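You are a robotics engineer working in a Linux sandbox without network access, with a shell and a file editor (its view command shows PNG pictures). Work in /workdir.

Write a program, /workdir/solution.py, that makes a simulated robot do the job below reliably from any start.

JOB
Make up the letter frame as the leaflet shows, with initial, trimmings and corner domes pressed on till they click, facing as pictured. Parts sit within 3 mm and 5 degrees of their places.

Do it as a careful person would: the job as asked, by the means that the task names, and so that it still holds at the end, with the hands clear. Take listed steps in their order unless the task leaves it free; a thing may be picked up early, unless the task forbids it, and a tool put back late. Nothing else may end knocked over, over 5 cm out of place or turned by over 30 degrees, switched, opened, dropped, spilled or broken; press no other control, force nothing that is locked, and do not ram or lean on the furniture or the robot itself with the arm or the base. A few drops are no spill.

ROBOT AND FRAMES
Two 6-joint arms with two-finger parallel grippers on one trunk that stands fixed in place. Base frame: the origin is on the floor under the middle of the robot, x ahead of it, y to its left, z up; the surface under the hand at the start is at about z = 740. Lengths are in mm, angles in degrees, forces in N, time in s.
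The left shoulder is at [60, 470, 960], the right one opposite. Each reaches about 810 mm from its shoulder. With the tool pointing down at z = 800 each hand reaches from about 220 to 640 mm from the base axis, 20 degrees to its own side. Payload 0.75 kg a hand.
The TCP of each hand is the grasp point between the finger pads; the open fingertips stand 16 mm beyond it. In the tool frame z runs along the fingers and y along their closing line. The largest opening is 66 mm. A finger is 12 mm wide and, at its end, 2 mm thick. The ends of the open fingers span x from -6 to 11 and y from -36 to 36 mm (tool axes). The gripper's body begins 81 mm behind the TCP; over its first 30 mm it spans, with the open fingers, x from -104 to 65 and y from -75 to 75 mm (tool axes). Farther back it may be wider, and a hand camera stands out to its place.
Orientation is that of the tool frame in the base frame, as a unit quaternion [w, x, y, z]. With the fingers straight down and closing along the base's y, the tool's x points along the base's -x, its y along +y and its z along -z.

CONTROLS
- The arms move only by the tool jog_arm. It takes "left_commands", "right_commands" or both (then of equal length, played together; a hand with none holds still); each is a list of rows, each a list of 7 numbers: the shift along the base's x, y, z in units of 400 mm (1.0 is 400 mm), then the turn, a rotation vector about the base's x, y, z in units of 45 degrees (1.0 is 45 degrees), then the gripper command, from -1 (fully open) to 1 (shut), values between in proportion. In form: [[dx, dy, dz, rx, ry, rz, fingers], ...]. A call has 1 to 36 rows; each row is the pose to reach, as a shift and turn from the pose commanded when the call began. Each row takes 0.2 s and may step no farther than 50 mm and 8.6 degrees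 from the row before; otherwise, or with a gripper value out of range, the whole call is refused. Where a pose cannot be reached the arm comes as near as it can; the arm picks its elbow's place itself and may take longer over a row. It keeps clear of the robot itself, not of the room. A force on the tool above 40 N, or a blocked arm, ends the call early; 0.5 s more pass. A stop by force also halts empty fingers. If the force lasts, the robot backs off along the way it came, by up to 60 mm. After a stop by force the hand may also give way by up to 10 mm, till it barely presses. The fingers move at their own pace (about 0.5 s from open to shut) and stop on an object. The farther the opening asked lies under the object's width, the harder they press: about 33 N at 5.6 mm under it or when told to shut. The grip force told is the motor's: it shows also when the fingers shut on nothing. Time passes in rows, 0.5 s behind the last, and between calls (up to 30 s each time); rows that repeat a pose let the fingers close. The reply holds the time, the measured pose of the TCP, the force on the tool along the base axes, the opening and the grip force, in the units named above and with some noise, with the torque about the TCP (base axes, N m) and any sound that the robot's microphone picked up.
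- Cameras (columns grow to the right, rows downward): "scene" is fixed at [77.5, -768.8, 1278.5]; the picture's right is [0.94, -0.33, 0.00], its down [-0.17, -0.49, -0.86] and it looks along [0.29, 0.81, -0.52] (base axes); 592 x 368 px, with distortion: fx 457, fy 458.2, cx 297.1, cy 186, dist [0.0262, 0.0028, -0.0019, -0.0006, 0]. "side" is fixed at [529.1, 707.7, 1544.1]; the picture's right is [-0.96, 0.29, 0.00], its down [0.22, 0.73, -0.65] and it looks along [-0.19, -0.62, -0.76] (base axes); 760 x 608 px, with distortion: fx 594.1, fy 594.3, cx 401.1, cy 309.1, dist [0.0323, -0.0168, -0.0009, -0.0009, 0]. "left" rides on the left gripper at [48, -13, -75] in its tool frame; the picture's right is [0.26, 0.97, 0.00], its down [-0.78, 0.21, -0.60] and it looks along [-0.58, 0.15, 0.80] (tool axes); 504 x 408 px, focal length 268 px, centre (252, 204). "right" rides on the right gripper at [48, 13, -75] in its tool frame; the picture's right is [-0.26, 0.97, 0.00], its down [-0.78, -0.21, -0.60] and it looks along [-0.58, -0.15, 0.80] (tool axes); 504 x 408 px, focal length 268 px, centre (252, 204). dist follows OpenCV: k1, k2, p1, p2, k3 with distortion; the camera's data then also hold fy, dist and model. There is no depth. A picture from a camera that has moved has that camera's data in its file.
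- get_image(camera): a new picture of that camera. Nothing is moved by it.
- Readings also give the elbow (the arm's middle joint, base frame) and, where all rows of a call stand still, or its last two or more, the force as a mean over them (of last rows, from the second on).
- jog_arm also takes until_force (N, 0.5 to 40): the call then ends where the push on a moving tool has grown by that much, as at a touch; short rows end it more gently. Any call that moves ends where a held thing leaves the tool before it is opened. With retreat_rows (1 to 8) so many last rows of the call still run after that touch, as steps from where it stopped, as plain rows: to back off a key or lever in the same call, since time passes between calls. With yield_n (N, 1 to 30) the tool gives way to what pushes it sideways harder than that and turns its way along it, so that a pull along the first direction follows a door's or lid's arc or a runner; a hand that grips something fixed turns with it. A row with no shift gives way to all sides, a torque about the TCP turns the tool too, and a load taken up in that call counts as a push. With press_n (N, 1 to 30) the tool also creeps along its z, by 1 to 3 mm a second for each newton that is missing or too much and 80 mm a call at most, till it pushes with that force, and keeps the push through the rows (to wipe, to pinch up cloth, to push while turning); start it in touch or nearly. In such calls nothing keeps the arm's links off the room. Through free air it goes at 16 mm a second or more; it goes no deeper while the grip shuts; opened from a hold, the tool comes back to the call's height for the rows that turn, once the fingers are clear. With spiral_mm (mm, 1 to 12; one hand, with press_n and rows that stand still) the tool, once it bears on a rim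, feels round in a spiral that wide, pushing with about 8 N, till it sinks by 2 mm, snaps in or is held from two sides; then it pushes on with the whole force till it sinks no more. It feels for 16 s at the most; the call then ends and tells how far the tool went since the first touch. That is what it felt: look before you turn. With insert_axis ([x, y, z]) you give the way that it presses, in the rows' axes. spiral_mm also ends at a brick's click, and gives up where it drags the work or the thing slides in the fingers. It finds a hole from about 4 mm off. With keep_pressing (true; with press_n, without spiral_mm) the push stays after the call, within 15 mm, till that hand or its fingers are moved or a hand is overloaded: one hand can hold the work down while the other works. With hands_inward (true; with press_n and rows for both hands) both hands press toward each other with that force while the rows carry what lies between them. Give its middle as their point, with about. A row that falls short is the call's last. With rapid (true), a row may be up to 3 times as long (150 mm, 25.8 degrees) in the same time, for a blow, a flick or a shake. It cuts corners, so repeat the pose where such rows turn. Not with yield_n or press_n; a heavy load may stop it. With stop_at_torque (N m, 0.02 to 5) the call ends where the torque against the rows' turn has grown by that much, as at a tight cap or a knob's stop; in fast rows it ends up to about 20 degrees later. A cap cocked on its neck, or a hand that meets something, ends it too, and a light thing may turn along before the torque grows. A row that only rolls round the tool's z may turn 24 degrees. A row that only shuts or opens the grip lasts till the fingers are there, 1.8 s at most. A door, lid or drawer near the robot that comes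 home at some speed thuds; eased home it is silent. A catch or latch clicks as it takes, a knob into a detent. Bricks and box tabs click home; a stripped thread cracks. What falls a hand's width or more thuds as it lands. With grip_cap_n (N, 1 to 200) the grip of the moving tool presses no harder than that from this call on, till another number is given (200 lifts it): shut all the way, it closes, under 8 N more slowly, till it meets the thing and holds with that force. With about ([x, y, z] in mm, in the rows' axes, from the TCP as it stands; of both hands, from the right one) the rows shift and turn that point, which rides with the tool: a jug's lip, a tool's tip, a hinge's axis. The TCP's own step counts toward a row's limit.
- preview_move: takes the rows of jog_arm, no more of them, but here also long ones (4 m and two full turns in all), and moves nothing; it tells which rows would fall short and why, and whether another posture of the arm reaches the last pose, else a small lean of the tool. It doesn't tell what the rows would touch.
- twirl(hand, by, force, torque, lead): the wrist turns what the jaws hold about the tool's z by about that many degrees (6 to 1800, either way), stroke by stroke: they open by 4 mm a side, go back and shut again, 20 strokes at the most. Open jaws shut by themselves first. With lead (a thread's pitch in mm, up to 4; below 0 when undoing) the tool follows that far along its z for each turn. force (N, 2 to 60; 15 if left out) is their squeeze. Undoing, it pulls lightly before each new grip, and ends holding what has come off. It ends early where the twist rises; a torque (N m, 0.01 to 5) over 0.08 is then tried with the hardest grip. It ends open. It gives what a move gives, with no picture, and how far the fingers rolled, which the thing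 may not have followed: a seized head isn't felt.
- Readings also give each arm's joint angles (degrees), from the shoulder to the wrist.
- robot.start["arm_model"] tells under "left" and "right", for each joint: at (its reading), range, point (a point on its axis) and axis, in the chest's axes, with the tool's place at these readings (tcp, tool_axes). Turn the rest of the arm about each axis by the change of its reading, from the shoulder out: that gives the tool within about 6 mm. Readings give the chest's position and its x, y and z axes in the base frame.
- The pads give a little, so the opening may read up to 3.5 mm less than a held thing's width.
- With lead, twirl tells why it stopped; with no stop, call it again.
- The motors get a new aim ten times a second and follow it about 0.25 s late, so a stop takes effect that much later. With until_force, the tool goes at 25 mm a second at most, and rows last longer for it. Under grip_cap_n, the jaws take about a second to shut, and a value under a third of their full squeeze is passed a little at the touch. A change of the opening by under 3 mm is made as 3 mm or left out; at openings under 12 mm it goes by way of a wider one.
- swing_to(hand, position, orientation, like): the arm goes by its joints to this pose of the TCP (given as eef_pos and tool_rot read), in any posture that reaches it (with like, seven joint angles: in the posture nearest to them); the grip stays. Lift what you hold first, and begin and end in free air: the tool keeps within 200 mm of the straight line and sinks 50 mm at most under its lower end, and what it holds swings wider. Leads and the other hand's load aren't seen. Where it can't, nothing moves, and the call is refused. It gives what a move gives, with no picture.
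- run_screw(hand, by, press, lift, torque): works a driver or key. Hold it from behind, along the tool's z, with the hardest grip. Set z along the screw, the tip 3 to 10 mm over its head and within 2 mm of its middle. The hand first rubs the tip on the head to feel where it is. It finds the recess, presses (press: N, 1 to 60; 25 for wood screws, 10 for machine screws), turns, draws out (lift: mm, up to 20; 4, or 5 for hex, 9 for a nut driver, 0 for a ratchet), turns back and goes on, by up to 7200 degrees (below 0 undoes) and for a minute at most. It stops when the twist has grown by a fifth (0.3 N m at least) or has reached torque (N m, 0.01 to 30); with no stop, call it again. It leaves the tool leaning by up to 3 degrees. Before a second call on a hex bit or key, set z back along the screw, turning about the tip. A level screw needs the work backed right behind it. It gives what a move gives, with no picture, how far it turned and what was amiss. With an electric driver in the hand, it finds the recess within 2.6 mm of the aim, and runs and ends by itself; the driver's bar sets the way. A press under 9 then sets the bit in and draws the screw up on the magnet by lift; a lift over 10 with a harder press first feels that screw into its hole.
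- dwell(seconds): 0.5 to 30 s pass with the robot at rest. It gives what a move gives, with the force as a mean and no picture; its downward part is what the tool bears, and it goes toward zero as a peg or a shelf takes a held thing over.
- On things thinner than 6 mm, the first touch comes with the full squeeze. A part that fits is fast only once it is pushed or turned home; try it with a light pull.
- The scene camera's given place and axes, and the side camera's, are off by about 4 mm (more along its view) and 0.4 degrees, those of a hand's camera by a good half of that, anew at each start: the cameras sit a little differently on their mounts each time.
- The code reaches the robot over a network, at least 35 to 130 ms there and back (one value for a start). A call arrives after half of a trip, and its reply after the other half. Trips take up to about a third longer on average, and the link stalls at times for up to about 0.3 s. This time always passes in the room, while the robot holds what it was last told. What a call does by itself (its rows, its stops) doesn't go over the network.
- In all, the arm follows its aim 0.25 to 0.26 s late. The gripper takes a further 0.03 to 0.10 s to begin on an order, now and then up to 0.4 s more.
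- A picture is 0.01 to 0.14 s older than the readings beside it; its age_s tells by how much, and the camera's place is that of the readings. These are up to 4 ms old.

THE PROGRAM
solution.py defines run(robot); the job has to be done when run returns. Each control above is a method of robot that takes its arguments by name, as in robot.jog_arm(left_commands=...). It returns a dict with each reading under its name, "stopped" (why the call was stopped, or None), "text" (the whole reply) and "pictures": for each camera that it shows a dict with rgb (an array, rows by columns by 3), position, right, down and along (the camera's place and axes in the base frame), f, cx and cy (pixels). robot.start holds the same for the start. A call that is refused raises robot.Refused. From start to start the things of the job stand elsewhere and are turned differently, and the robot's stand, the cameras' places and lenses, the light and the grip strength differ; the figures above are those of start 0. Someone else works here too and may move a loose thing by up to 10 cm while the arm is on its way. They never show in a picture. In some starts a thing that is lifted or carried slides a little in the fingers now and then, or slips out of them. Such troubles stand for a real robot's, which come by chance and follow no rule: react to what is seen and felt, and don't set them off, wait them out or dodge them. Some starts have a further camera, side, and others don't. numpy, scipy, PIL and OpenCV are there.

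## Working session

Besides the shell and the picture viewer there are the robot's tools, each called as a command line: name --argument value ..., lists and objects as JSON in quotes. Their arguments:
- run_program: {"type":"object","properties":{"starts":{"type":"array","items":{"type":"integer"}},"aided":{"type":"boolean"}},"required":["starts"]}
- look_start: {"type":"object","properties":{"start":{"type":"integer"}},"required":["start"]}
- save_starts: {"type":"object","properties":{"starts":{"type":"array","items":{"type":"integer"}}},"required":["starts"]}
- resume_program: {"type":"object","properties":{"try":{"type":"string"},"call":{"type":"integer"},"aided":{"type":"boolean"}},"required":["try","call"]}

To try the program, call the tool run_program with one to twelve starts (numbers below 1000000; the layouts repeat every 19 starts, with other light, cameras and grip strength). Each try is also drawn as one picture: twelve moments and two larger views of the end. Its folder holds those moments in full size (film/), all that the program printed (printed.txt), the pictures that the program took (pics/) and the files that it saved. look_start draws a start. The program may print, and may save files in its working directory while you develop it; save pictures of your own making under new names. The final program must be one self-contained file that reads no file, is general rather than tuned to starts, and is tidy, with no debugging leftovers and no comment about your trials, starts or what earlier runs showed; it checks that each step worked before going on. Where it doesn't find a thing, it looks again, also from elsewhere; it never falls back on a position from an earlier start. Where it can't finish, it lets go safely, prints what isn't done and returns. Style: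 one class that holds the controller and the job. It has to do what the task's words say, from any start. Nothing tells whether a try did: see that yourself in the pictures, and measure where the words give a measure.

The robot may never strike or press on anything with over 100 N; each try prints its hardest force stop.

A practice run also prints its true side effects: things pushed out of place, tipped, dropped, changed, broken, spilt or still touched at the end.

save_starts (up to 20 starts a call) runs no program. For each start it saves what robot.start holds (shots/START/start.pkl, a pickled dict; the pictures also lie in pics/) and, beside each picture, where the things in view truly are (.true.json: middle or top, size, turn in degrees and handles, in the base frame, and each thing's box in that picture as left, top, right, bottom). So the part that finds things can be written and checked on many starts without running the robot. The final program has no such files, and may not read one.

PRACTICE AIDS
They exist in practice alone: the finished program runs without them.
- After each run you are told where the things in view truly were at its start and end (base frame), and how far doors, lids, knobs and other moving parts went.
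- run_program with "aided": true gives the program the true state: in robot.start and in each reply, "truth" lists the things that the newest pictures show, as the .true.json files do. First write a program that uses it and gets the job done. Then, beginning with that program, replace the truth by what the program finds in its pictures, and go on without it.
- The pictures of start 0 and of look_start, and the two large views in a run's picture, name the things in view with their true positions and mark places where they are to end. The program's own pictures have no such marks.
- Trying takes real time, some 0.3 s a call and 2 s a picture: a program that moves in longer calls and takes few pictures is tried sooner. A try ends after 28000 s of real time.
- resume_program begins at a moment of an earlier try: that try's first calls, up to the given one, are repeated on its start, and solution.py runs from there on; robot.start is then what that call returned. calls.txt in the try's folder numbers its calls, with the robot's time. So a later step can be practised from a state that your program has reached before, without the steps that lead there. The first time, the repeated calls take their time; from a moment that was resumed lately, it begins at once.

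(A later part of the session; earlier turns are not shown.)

```bash
cd /workdir; ls; cat mk.sh; wc -l src/*.py; cat src/a_head.py src/b_kit.py
```

```text
ba.pkl
ba.py
base.py
beads.pkl
boards.pkl
cal0.pkl
charts.pkl
dry.py
dv.py
e1.py
e2.py
e3.py
e4.py
e5.py
e6.py
ed.py
errs.pkl
fly.pkl
geo.py
inst.py
k.pkl
kin.py
lib.py
lib_old.py
mk.sh
mock.py
mock.txt
mont.py
p1.py
p1.txt
p2.txt
pics
placed.pkl
plans.py
r66.pkl
raw.py
recal.py
resume.py
runs
sheet.py
shots
shp.py
shp0.pkl
shp1.pkl
shp2.pkl
shp2.py
shp3.pkl
solution.py
src
src_v1
src_v2
src_v3
src_v4
src_v5
src_v6
src_v7
src_v8
st.py
start0
t.png
t1.py
t10.py
t100.py
t101.py
t102.py
t103.py
t104.py
t105.py
t106.py
t107.py
t108.py
t109.py
t11.py
t110.py
t111.py
t112.py
t113.py
t114.py
t115.py
t116.py
t12.py
t13.py
t14.py
t15.py
t16.py
t17.py
t18.py
t19.py
t2.py
t20.py
t21.py
t22.py
t23.py
t24.py
t25.py
t26.py
t27.py
t3.py
t30.py
t31.py
t32.py
t33.py
t34.py
t35.py
t36.py
t37.py
t38.py
t39.py
t4.py
t40.py
t41.py
t42.py
t43.py
t44.py
t45.py
t46.py
t47.py
t5.py
t50.py
t51.py
t52.py
t53.py
t54.py
t6.py
t60.py
t61.py
t62.py
t63.py
t64.py
t65.py
t66.py
t67.py
t68.py
t69.py
t7.py
t70.py
t71.py
t72.py
t73.py
t8.py
t80.py
t81.py
t82.py
t83.py
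t84.py
t85.py
t86.py
t87.py
t88.py
t89.py
t9.py
t90.py
t91.py
t92.py
t93.py
t94.py
t95.py
t96.py
t97.py
t98.py
t99.py
tq.py
tr.py
tru.py
v
v.png
v1.png
why.py
x_sus.py
#!/bin/bash
# mk.sh [experiment]: builds solution.py
cd /workdir/src
if [ -z "$1" ]; then cat a_head.py b_kit.py c_vision.py d_motion.py e_job.py z_run.py > ../solution.py
else cat a_head.py b_kit.py c_vision.py d_motion.py $(ls e_job.py 2>/dev/null) dev.py $1 > ../solution.py; fi
cat a_head.py b_kit.py c_vision.py d_motion.py $(ls e_job.py 2>/dev/null) > ../lib.py
   209 src/a_head.py
   244 src/b_kit.py
   369 src/c_vision.py
   357 src/d_motion.py
    76 src/dev.py
    29 src/e10.py
     4 src/e11.py
     5 src/e12.py
    23 src/e13.py
    39 src/e14.py
    16 src/e15.py
    15 src/e16.py
    20 src/e17.py
    15 src/e18.py
     5 src/e19.py
    34 src/e7.py
     8 src/e8.py
    17 src/e9.py
   651 src/e_job.py
    95 src/x0.py
    55 src/x1.py
     4 src/z_run.py
  2290 total
"""Makes up the rose letter frame with two soft arms and their hand cameras.

The arms are first calibrated on the pegs of the board. Each part is then found by its colour,
measured by fitting its outline, gripped, measured again in the fingers, set on its peg and
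pressed home. Lengths are in mm, angles in degrees, forces in N; poses are 4 x 4 matrices.
"""
from itertools import product
from types import SimpleNamespace as Record

import cv2
import numpy as np
from scipy.optimize import least_squares
from scipy.spatial import ConvexHull
from scipy.spatial.transform import Rotation


# ---------------------------------------------------------------- geometry

def turn(axis, degrees):
    """Pose(s) turned about the x, y or z axis (0, 1, 2)."""
    angle = np.radians(degrees)
    pose = np.broadcast_to(np.eye(4), np.shape(angle) + (4, 4)).copy()
    i, j = (axis + 1) % 3, (axis + 2) % 3
    pose[..., i, i] = pose[..., j, j] = np.cos(angle)
    pose[..., j, i], pose[..., i, j] = np.sin(angle), -np.sin(angle)
    return pose


def shift(x=0., y=0., z=0.):
    """Pose(s) moved without a turn."""
    offset = np.stack(np.broadcast_arrays(x, y, z), -1)
    pose = np.broadcast_to(np.eye(4), offset.shape[:-1] + (4, 4)).copy()
    pose[..., :3, 3] = offset
    return pose


def screw(step):
    """Pose from a shift and a rotation vector, six numbers in all."""
    pose = shift(*step[:3])
    pose[:3, :3] = cv2.Rodrigues(np.radians(np.array(step[3:], float)))[0]
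    return pose


def rotation_between(start, end):
    """Rotation vector, in the outer axes, that turns one pose into the other."""
    matrix = end[..., :3, :3] @ np.swapaxes(start[..., :3, :3], -1, -2)
    return Rotation.from_matrix(matrix).as_rotvec(degrees=True)


def moved(pose, points):
    return points @ np.swapaxes(pose[..., :3, :3], -1, -2) + pose[..., None, :3, 3]


def spot_of(pose, point):
    return pose[..., :3, :3] @ np.array(point, float) + pose[..., :3, 3]


def flat(x, y, z, yaw):
    return shift(x, y, z) @ turn(2, yaw)


def yaw_of(pose):
    return np.degrees(np.arctan2(pose[..., 1, 0], pose[..., 0, 0]))


def slope_of(pose):
    return np.degrees(np.arccos(np.clip(pose[..., 2, 2], -1, 1)))


def wrapped(degrees, period=360):
    return (degrees + period / 2) % period - period / 2


inverse = np.linalg.inv
norm = np.linalg.norm


# ---------------------------------------------------------------- the robot

HANDS = ('left', 'right')
SIDE = {'left': 1, 'right': -1}
SHOULDER = {'left': np.array([60., 470, 960]), 'right': np.array([60., -470, 960])}
JOINT_SIGNS = {'left': np.array([-1, 1, 1, -1, 1, -1]), 'right': np.ones(6)}
ELBOW_OFFSET, LINK, WRIST_TO_TCP = 59.55, 300., 199.7
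STIFFNESS = np.array([6e3, 6e3, 7e3, 2e3, 2e3, 2e3])    # N mm for each degree of lag
FULL_OPENING = 66.
JOINT_CEILING = np.array([175, 69.9, 178, 175, 126, 175])
TOUCH_GIVE = .2    # how far the fingertips seem to sink into what they touch
PINCH = np.array([4., 0., 12.])    # the spot between the pads that holds a part, in tool axes
OPEN_TIPS = np.array([[3.3, 33, 16.5], [3.3, -33, 16.5]])
FINGER_ROOT = [(-9, 0, -40.5), (22.7, 14, -40.5), (22.7, 18.6, -40.5), (-9, 18.6, -40.5)]
FINGER_IN_VIEW = [np.array(FINGER_ROOT + corners) for corners in (    # blade and carriage; y counts from the pad
    list(product((-1.6, 8.2), (0, 1.5), [16.5])),
    [(-12, 0, -66), (-10, 30, -42), (31.5, 30, -42), (31.5, 30, -62), (24, 14, -62)])]
CAMERA_MOUNT = {hand: shift(48, -13 * SIDE[hand], -75) @ turn(2, 90 - 15 * SIDE[hand])
                @ turn(0, -36.47) for hand in HANDS}
# Spread of an arm's unknowns: each joint's offset, sag and run-out; the camera's shift and turn.
ERROR_SPREAD = np.repeat([3., 3., .6, 2.2, 5., .3], [6, 6, 12, 2, 1, 3])


def joint_frames(hand, joints):
    """Frames of the six joints and, last, of the tool."""
    waist = shift(*SHOULDER[hand]) @ turn(2, joints[..., 0])
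    upper = waist @ turn(1, joints[..., 1])
    fore = upper @ shift(ELBOW_OFFSET, 0, LINK) @ turn(1, joints[..., 2])
    roll = fore @ shift(z=LINK) @ turn(2, joints[..., 3])
    wrist = roll @ turn(1, joints[..., 4])
    spin = wrist @ turn(2, joints[..., 5])
    return waist, upper, fore, roll, wrist, spin, spin @ shift(z=WRIST_TO_TCP)


def forward(hand, joints):
    return joint_frames(hand, joints)[-1]


def jacobian(hand, joints, point=(0, 0, 0)):
    """Shift (per radian) and turn of a tool point with each joint."""
    *frames, tool = joint_frames(hand, joints)
    tip = spot_of(tool, point)
    axes = [frame[..., :3, axis] for frame, axis in zip(frames, (2, 1, 1, 2, 1, 2))]
    return np.stack([np.concatenate([np.cross(axis, tip - frame[..., :3, 3]), axis], -1)
                     for frame, axis in zip(frames, axes)], -1)


def arm_joints(hand, wrist):
    """Waist, shoulder and elbow for a place of the wrist; a stretched arm if out of reach."""
    x, y, z = np.moveaxis(wrist - SHOULDER[hand], -1, 0)
    upper, radius = np.hypot(LINK, ELBOW_OFFSET), np.hypot(x, y)
    span = np.clip(np.hypot(radius, z), 10, upper + LINK - 1e-3)
    line = np.arctan2(radius, z)
    shoulder = line - np.arccos((upper ** 2 + span ** 2 - LINK ** 2) / (2 * upper * span))
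    shoulder = shoulder - np.arctan2(ELBOW_OFFSET, LINK)
    forearm = line + np.arccos((LINK ** 2 + span ** 2 - upper ** 2) / (2 * LINK * span))
    return np.degrees(np.stack([np.arctan2(y, x), shoulder, forearm - shoulder], -1))


def backward(hand, pose):
    arm = arm_joints(hand, pose[..., :3, 3] - WRIST_TO_TCP * pose[..., :3, 2])
    rest = turn(1, -arm[..., 1] - arm[..., 2]) @ turn(2, -arm[..., 0]) @ pose
    wrist = [np.arctan2(rest[..., 1, 2], rest[..., 0, 2]), np.radians(slope_of(rest)),
             np.arctan2(rest[..., 2, 1], -rest[..., 2, 0])]
    return np.concatenate([arm, np.degrees(np.stack(wrist, -1))], -1)


def joint_error(hand, joints, errors):
    """How far the joints truly lie from their readings."""
    offset, sag, sine, cosine = errors[:24].reshape(4, 6)
    load, angles = jacobian(hand, joints)[..., 2, :] / 1000, np.radians(joints)
    return offset + sag * load + sine * np.sin(angles) + cosine * np.cos(angles)


def camera_mount(hand, errors):
    return CAMERA_MOUNT[hand] @ screw(errors[24:])


def camera_pose(hand, joints, errors):
    return forward(hand, joints + joint_error(hand, joints, errors)) @ camera_mount(hand, errors)


def play_of_joints(hand, joints):
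    """Middle and half width of the band in which friction holds a joint off its command."""
    friction = np.zeros_like(joints) + [.17, .3, .3, .22, .22, .22]
    friction[..., 1] += .0016 * abs(jacobian(hand, joints)[..., 2, 1])
    return friction * [0, -1, 0, 0, 0, 0] - [0, .45, .25, .03, .17, .03], friction


def strain(joints):
    """Cost of a posture; over 100 it is past a joint's limit or has a straight wrist."""
    value = np.concatenate([joints[..., [1]], -joints[..., [2, 4]], abs(joints[..., 3:])], -1)
    easy, limit = np.array([[54, -40, -36, 110, 105, 140], [68.5, -17, -14, 155, 121, 167]])
    share = np.maximum(value - easy, 0) / (limit - easy)
    return (2 * share ** 2 + np.where(share < 1.09, 6 * share ** 12, 100 * share)).sum(-1)


def pointing(heading, tilt):
    """Tool pose about the pinch: fingers tilted from straight down toward a heading."""
    return turn(2, heading) @ turn(1, 180 - np.asarray(tilt, float)) @ shift(*-PINCH)


def pinch_frame(tool):
    """Level axes at a tool's pinch: x along its heading, y along the fingers' closing line."""
    return flat(*spot_of(tool, PINCH), yaw_of(tool @ turn(2, 90)) - 90)


def tip_drop(tilt):
    """How far the lowest corner of the fingertips lies under the pinch."""
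    return 4.5 * np.cos(np.radians(tilt)) + np.sin(np.radians(tilt)) * np.where(tilt > 0, 4.2, -5.6)


def finger_points(opening, side):
    """Points on one finger, from its tip up to its carriage, in tool axes."""
    depths = np.array([0, 4, 9, 15, 22, 30, 42, 57.])
    blade = [(8.2 + .255 * d - across * (9.8 + .385 * d), opening / 2 + out * (1.5 + .3 * d), 16.5 - d)
             for d, across, out in product(depths, (0, .5, 1), (0, 1))]
    carriage = list(product((-10, 31.5), opening / 2 + np.array([0, 15, 30]), (-42, -62)))
    return np.array(blade + carriage) * [1, side, 1]


def hand_points(hand, opening):
    """Points on the fingers, the gripper's body, the block on its back and the camera."""
    body = [*product((-34, 34), (-75, -38, 0, 38, 75), (-81, -111)), *product((-104, -70), (-32, 32), (-95, -140))]
    camera = [(x, y - 13 * SIDE[hand], z) for x, z in ((55, -69), (65, -83), (41, -80)) for y in (-11, 0, 11)]
    return np.vstack([finger_points(opening, 1), finger_points(opening, -1), body, camera])


def stand_gap(hand, joints):
    """How far the hand, going by its readings, stays off the robot's stand."""
    x, _, z = np.moveaxis(moved(forward(hand, joints), hand_points(hand, FULL_OPENING)) - [170, 0, 830], -1, 0)
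    return np.where((x > 0) & (z > 0), np.hypot(x, z), np.maximum(x, z)).min(-1)


# ---------------------------------------------------------------- the kit
# Board axes: u to the right and v away from the robot, from the middle of its top face.
# A part's axes are those of the board once it faces as pictured, from the middle of its underside.

def circle(radius, z, u=0., v=0., count=24):
    angles = np.arange(count) * 2 * np.pi / count
    return np.c_[u + radius * np.cos(angles), v + radius * np.sin(angles), z + 0 * angles]


def lathe(*profile, u=0., v=0.):
    return np.vstack([circle(radius, z, u, v) for radius, z in profile])


def ball(radius, z, v=0.):
    return lathe(*[(radius * np.cos(a), z + radius * np.sin(a)) for a in np.radians(range(-60, 90, 20))], v=v)


def level_loop(corners, z):
    return np.c_[np.array(corners, float), np.full(len(corners), z)]


def prism(corners, low, high):
    return np.vstack([level_loop(corners, low), level_loop(corners, high)])


def oblong(left, right, half_width):
    return [(left, -half_width), (right, -half_width), (right, half_width), (left, half_width)]


def shape_of(solids, sheets=(), marks=(), tops=(), dotted=False):
    """Convex solids and thin sheets make up the silhouette; marks (loops) and tops (solids) lie on it."""
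    return Record(solids=list(solids), sheets=list(sheets), marks=list(marks), tops=list(tops), dotted=dotted, edges=None)


def rose_shape(radii, heights, bud):
    rim = circle(np.array(radii), np.array(heights), count=len(radii))
    return shape_of([lathe((7.5, 0), (7.5, 8)), lathe(*bud, u=-.5)], [rim])


def moulding_shape(length, lap):
    """A strip with a hole in each half-lapped end; lap gives the heights of those ends."""
    end = length / 2
    steps = np.linspace(22 - end, end - 22, 5)
    body = [prism(oblong(left, right, 11), 0, 12) for left, right in zip(steps, steps[1:])]
    laps = [prism(oblong(side * end, side * (end - 22), 11), *lap) for side in (1, -1)]
    top = end if lap[1] == 12 else end - 22
    holes = [circle(2.8, lap[1], side * (end - 11)) for side in (1, -1)]
    return shape_of(body + laps, marks=[level_loop(oblong(-top, top, 11), 12)] + holes)


LARGE_ROSE = rose_shape(
    [16.6, 15.8, 15.5, 16.3, 16.4, 16.3, 16.6, 16.6, 15, 12.8, 14.6, 15.2, 15.8, 16.1, 16.3, 16.1, 15.3, 13.8, 13.6, 15,
     16.5, 17.6, 18.4, 19, 18.7, 18, 16.1, 15.4, 15.7, 15.7, 15.5, 15.2, 15.1, 14.3, 14, 16.1, 17.2, 17.9, 17.9, 17.3],
    [13.4, 13.1, 11.8, 10.8, 10.9, 12.5, 14.4, 14.9, 13.9, 12.6, 12.4, 13.3, 13.8, 13.5, 12.9, 12.7, 12.5, 11.9, 11.3, 11.4,
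     11.5, 11.7, 12.5, 13.1, 13, 12.9, 12.4, 11.9, 12.8, 14.2, 15.1, 15.2, 15.2, 14.5, 12.3, 11.1, 12.6, 14.2, 14.4, 13.7],
    [(12, 17.3), (5, 21)])
MEDIUM_ROSE = rose_shape(
    [14.4, 15.7, 16.4, 16.4, 16, 15.6, 14.7, 14.8, 16, 16.2, 15.7, 14.7, 13.9, 13.3, 12.2, 12.9, 14.3, 15.3, 16.2, 17,
     17.1, 16.3, 14.9, 12.8, 13.4, 15.4, 16.9, 17.1, 16.6, 16.3, 16.1, 14.7, 13.9, 15.2, 16, 16.3, 16.4, 16.2, 15.2, 13.9],
    [11.1, 11.7, 12.5, 12.9, 12.9, 13, 12.5, 11.1, 11.1, 11.7, 11.9, 11.9, 11.9, 12.1, 11.8, 10.7, 10.6, 11.5, 12.5, 13.3,
     13.8, 13.8, 13.4, 12.6, 11.6, 11.4, 12.1, 12.9, 13.6, 14, 13.9, 13, 11.7, 11.9, 12.5, 12.6, 12.5, 12.3, 12, 11.6],
    [(9.3, 18), (3, 19.5)])
SMALL_ROSE = rose_shape(
    [12.2, 10.9, 12.4, 13.5, 13.9, 13.7, 13.5, 13.4, 13, 11.9, 10.5, 11.7, 13.2, 14.1, 14.3, 14, 13.4, 12.7, 11.9, 12.2,
     13.2, 13.7, 13.9, 13.8, 13.3, 12.4, 13.6, 14.1, 13.8, 13.9, 14.1, 14, 13.7, 12.3, 11.9, 12.9, 13.2, 13.3, 13.3, 13],
    [12.2, 11.8, 11.3, 11.3, 11.3, 11.6, 12.4, 13, 12.7, 11.7, 10.9, 11.1, 12, 12.9, 13.3, 13.6, 13.6, 13.6, 13.2, 12.4,
     12, 12.2, 12.5, 12.6, 12.4, 12, 11.5, 11.6, 11.6, 11.3, 11.4, 12, 12.4, 11.9, 11, 10.9, 11, 11.2, 11.6, 12],
    [(10, 15.5), (6, 18.5)])
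LEAF = np.array([(2, 5.1, 9.4), (5.6, 12.3, 10.3), (10.2, 15.3, 11.1), (16.7, 16.6, 11.9), (21.9, 17.1, 12.5),
                 (19.5, 10.3, 11.6), (16.5, 5.5, 11.4), (19.9, 4.5, 13.2)])
SPRIG = shape_of([lathe((7.4, 0), (7.4, 9)), ball(5.7, 12.2)],
                 [np.vstack([LEAF, (27.4, 0, 14.7), LEAF[::-1] * [1, -1, 1]])], tops=[ball(5.7, 12.2)])
WING, *PEARLS = [np.c_[loop, 9.8 + .32 * np.array(loop)[:, 0]] for loop in [
    [(3, 5.3), (5.3, 10.1), (9.7, 12.8), (13.7, 14.3), (17.3, 14.2), (19.3, 12.2), (19.3, 9.4), (17.6, 5.8), (13.7, 2.8),
     (8.4, -.4), (11.6, -3.8), (14.1, -7.4), (13.9, -10.6), (11.5, -12.2), (8, -11.4), (4.3, -9), (3.1, -6.1)],
    *[circle(1.1, 0, u, v)[:, :2] for u, v in ((12.4, 11.1), (15.8, 11.6), (16.3, 8), (10.9, -9))]]]
BUTTERFLY = shape_of([lathe((7.3, 0), (7.3, 9)), np.vstack([ball(2.3, 11.1, 12.5), ball(1.5, 11.1, -10.1)])],
                     [WING, WING * [-1, 1, 1]], [loop * [side, 1, 1] for loop in [WING] + PEARLS for side in (1, -1)])
BEAD_TOP = 11.8
BEAD = shape_of([lathe((8.7, 0), (8.8, 10.3), (7.6, BEAD_TOP))])
DOME = shape_of([lathe((8, 0), (8, 8), (7, 10.5), (4.1, 12.2), (1, 13))])
CARD = shape_of([prism(oblong(-29, 29, 42), 0, 4)], marks=[circle(2.4, 4, -15, v) for v in (22, -22)])
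K_ARM = np.array([(-7, 0), (-2.3, 0), (24, 34), (6, 34), (-7, 15.2)])
INITIAL = shape_of([prism(part, 0, 12) for part in (oblong(-23.1, -7, 34), K_ARM, K_ARM * [1, -1])], dotted=True)
LETTER_PRINTS = """
|                     |                     |    .....            |
|    .+++             |                     |    .###+.    .++.   |
|    .##+             |                     |     +##+      ++.   |
|    .##+             |     ......+++.      |     .##+      +.    |
|    .##+             |    ...    .+#++     |      ###.    .+     |
|    .##+             |    ..      +###.    |      +##+    +.     |
|    .##+             |            .###.    |      +##+   .+      |
|    .##+             |            .###.    |      .###.  +.      |
|    .##+     .+..    |            .###.    |      .###. .+       |
|    .##+     .+.     |            .###.    |       +##+ ..       |
|    .##+     ..      |      ......+###.    |       .###++        |
|    .##+    ..       |    .+++.   .###.    |       .+###.        |
|    .##+   ..        |   .##+.    .###.    |        +##+         |
|    .##+  .++        |   +##+     .###.    |        .##.         |
|    .##+..+##.       |  .###+     .###+    |         #+          |
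|    .###+..##+.      |  .###+     .###+    |         +.          |
|    .##+.  .##+      |  .###+     .###+    |        ..           |
|    .+#+    +##.     |   +###.    .###+    |        +.           |
|    .##+    .##+     |   .+##+.....+##+.   |  .    ..            |
|    .##+     +##+    |    ..++..   .....   |  +.  ..             |
|    .+#+.    +##+.   |                     |  .+++.              |
|     ....    .....   |                     |                     |
|                     |                     |                     |"""    # in cells of 0.5 mm
LETTERS = {letter: np.float32([[' .+#'.index(cell) for cell in row.split('|')[column]]
                               for row in LETTER_PRINTS.splitlines()[1:]]) for column, letter in enumerate('kay', 1)}


def kind_of(name, shape, tint, leeway, grips, **traits):
    """A sort of part. A grip is a spot (u, v, height), its width, its headings, its tilts and a toll.

    Rough grips are not steady enough to set it on its pegs. The tint is its colour against the
    board's green, within a leeway. It looks the same after a turn by its period. It is gripped with
    the fingertips at least so far over its underside (clearance), at one of its rolls and with at
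    most this squeeze, may swivel so far in that grip, and is pressed at one of its crowns. The pegs
    that take it stand so high; it may go on to them leaning about the x axis of its hinge. Holes
    are given where there are two.
    """
    corners = np.vstack(shape.solids + shape.sheets)
    usual = dict(period=360, clearance=2., squeeze=22, swivel=3, clicks=True, peg=7, letter=None, leans=[0],
                 hinge=np.eye(4), crowns=[(0, 0, corners[:, 2].max())], size=2 * norm(corners[:, :2], axis=1).max(),
                 rough_grips=[], rolls=[0], holes=[])
    return Record(name=name, shape=shape, corners=corners, tint=np.array(tint), leeway=np.array(leeway),
                  grips=grips, **{**usual, **traits})


ALL_ROUND, TILTS = range(0, 360, 10), range(-25, 66, 5)


def round_kind(name, shape, width, tint, leeway, widest_at=0, **traits):
    return kind_of(name, shape, tint, leeway, [((0, 0, widest_at), width, ALL_ROUND, TILTS, 0)], **traits)


def stem_grips(headings):
    """Grips on the sprig's stem from behind its leaves."""
    return [(spot_of(turn(2, heading), (-4.5 - abs(heading) / 20, 0, 0)), 14, [heading], tilts, toll + (heading / 8) ** 2)
            for heading in headings for tilts, toll in ((range(10, 41, 5), 0), ((0, 45, 50), 6))]


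def moulding_kind(name, length, lap):
    grips = [((share * length, 0, 0), 21.5, (0, 180), TILTS, 0) for share in (-.38, -.3, -.2, -.1, 0, .1, .2, .3, .38)]
    return kind_of(name, moulding_shape(length, lap), (.115, .57, .03), (.035, .045, .4), grips,
                   period=180, squeeze=30, clicks=False, peg=19 - lap[0], leans=range(-28, 29, 4),
                   hinge=shift(z=lap[0]), crowns=[(side * (length / 2 - 30), 0, 12) for side in (1, -1)],
                   holes=[(side * (length / 2 - 11), 0, lap[0]) for side in (1, -1)])


KINDS = {kind.name: kind for kind in [
    kind_of('card', CARD, (.615, -.335, -.15), (.08, .15, .35),
            [((0, v, 0), 57.5, (90, 270), TILTS, 0) for v in range(-30, 31, 15)], clearance=-1., squeeze=12, clicks=False,
            peg=11, leans=range(0, 13, 4), hinge=flat(-15, 0, 0, -90), crowns=[(-15, 10, 4), (-15, -10, 4)],
            rolls=range(-8, 9, 4), holes=[(-15, 22, 0), (-15, -22, 0)]),
    kind_of('initial', INITIAL, (.53, .215, -.54), (.12, .1, .35),
            [((-10.5, 0, 0), 25.5, (90, 270), TILTS, 0), ((-8.5, 22.6, 0), 38, (53, 233), TILTS, 3),
             ((-8.5, -22.6, 0), 38, (127, 307), TILTS, 3)], squeeze=30, crowns=[(-15, 0, 12)],
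            holes=[(-15, 22, 0), (-15, -22, 0)]),
    moulding_kind('long moulding', 230, (0, 6)),
    moulding_kind('short moulding', 180, (6, 12)),
    kind_of('butterfly', BUTTERFLY, (.71, -.39, -.5), (.1, .25, .35),
            [((0, 1.5, 13.5), 25.5, (0, 180), range(-15, 31, 5), 0), ((0, 1.5, 13.5), 25.5, (0, 180), (35, 40), 4),
             ((2.7, 1, 15), 40.5, (128, 308), TILTS, 2), ((-2.7, 1, 15), 40.5, (52, 232), TILTS, 2)],
            rough_grips=[((0, 10.8, 16), 39, (90, 270), TILTS, 3)], crowns=[(0, 0, 13)]),
    kind_of('leaf sprig', SPRIG, (-.075, -.105, -.31), (.05, .08, .3), stem_grips([0]),
            rough_grips=stem_grips([-20, -15, -10, -5, 5, 10, 15, 20]), clearance=1., squeeze=26),
    round_kind('small rose', SMALL_ROSE, 21.5, (-.28, .445, -.67), (.15, .08, .5), widest_at=11),
    round_kind('medium rose', MEDIUM_ROSE, 23.5, (.6, .575, -.6), (.17, .08, .5), widest_at=11),
    round_kind('large rose', LARGE_ROSE, 27, (.28, .24, -.25), (.07, .12, .4), widest_at=11),
    round_kind('blue bead', BEAD, 17, (-.085, .735, -.08), (.08, .08, .35), squeeze=30, swivel=.01, letter='y'),
    round_kind('white bead', BEAD, 17, (.2, .475, .22), (.06, .08, .25), squeeze=30, swivel=.01, letter='a'),
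    round_kind('yellow bead', BEAD, 17, (.33, -.05, .04), (.09, .3, .2), squeeze=30, swivel=.01, letter='k'),
    round_kind('corner dome', DOME, 15, (.45, -.25, -.62), (.1, .25, .4), squeeze=30, swivel=.01, period=0,
               leans=(0, 5, 10))]}

# The leaflet's steps: each part's place (u, v, height, turn) on the board.
STEPS = [('card', 0, 18, 0, 0), ('initial', 0, 18, 4, 0),
         ('yellow bead', -30, -47, 0, 0), ('white bead', 0, -47, 0, 0), ('blue bead', 30, -47, 0, 0),
         ('large rose', 67, 43, 0, 0), ('small rose', 50, 8, 0, 0), ('medium rose', 74, -19, 0, 0),
         ('small rose', -52, -4, 0, 0), ('large rose', -67, -43, 0, 0),
         ('butterfly', -62, 40, 0, 0), ('leaf sprig', 59, -50, 0, 0),
         ('long moulding', 0, 79, 0, 0), ('long moulding', 0, -79, 0, 0),
         ('short moulding', -104, 0, 0, 90), ('short moulding', 104, 0, 0, 90),
         *[('corner dome', u, v, 12, 0) for v in (79, -79) for u in (-104, 104)]]
TABLE_TOP, TRAY_FLOOR, BOARD_TOP, RISER_TOP = 740., 744., 748., 750.
BOARD_SIZE = (230, 180)
PEGS = np.array([(u, v, 4) for _, u, v, _, _ in STEPS[2:12]] + [(-15, 40, 5.9), (-15, -4, 5.9)])    # their middles
PINS = [(u, v) for _, u, v, _, _ in STEPS[-4:]]
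TRAY = kind_of('tray', shape_of([prism(oblong(-115, 115, 125), 0, 0)]), (.245, .585, -.76), (.05, .06, .35), [],
               period=180)
TRAY_RIM = shape_of([prism(oblong(-126, 126, 136), 0, 9)])
RISER = shape_of([prism(oblong(-20, 20, 32), -10, -2)])
TABLE = shape_of([prism([(-425, -245), (600, -245), (600, 240), (-425, 240)], -48, -8)])
BOARD = shape_of([prism(oblong(-115, 115, 90), -8, 0)])
HOLDERS = shape_of([prism(np.sign(pin) * np.array(oblong(88, 134, 23)) + [0, 1.08 * pin[1]], -8, -1) for pin in PINS])
PIN_IN_HOLE = shape_of([lathe((3.2, 0), (3.2, .05)), lathe((2.5, 0), (2.5, 6), (1.5, 7))])
BACKGROUNDS = np.array([(0, 0, 0), (.165, .505, -.15), TRAY.tint])    # tints of board, table and tray
CARRY_HEIGHT = 44    # over the board; clears everything that lies on the table
MAP_CORNER, MAP_SIZE = np.array([150., -700.]), np.array([640, 1400])


def peg_shape(u, v, height, radius=2.):
    return shape_of([lathe((radius, 0), (radius, height - radius), (.3 * radius, height), u=u, v=v)])


def joined(shapes, poses):
    return shape_of(*[[moved(pose, piece) for shape, pose in zip(shapes, poses) for piece in getattr(shape, sort)]
                      for sort in ('solids', 'sheets', 'marks', 'tops')])


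NEARBY = shift([0, 1.5, -1.5, 0, 0], [0, 0, 0, 1.5, -1.5])    # where a fit is started from
PRESS_OFFSETS = [(0, 0), (1.7, 0), (-1.7, 0), (.5, 1.7), (.5, -1.7)]    # along and across the hand's heading


def likeliest_entry(misses):
    """The offset at which to try a peg next, given where the part bore on it and whether it began to sink there."""
    offsets = np.array(list(product(np.arange(-5, 5.1, .5), repeat=2)))
    odds = (1 + (norm(offsets, axis=1) / 2.8) ** 2) ** -3
    for spot, caught in misses:
        distance = norm(offsets - spot, axis=1)
        near = np.exp(-(distance / 2.1) ** 4)
        odds *= (1 - .8 * np.exp(-(distance / 1.2) ** 4)) * (.15 + (near if caught else 1 - near))
    return offsets[np.argmax(np.exp(-norm(offsets[:, None] - offsets, axis=-1) ** 2) @ odds)]



def footing(part):
    """For a large part that stands on an edge, axes on that edge with x the way it has to fall; else None."""
    if part.kind.size < 60 or not 60 < slope_of(part.pose) < 120:
        return None
    down = turn(2, np.degrees(np.arctan2(*-part.pose[2, 1::-1])))
    return down @ shift((part.kind.corners @ down[:3, 0]).max()) @ turn(1, 90) @ turn(0, 180)


def face_grips(kind, foot):
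    """Grips on the top and the underside of a part that stands on an edge."""
    spots = moved(inverse(foot), np.array([*kind.crowns, np.mean(kind.crowns, 0)]) * [1, 1, .5])
    x, y, z, heading, tilt = np.array([(*spot, *angles) for spot, *angles in product(spots, (90, 270), TILTS)]).T
    return Record(poses=foot @ flat(x, y, np.maximum(z, 16), heading) @ pointing(0, tilt), rough=1,
                  widths=np.full(len(x), kind.crowns[0][2]), costs=(tilt / 30) ** 2 + (y / 45) ** 2)
```

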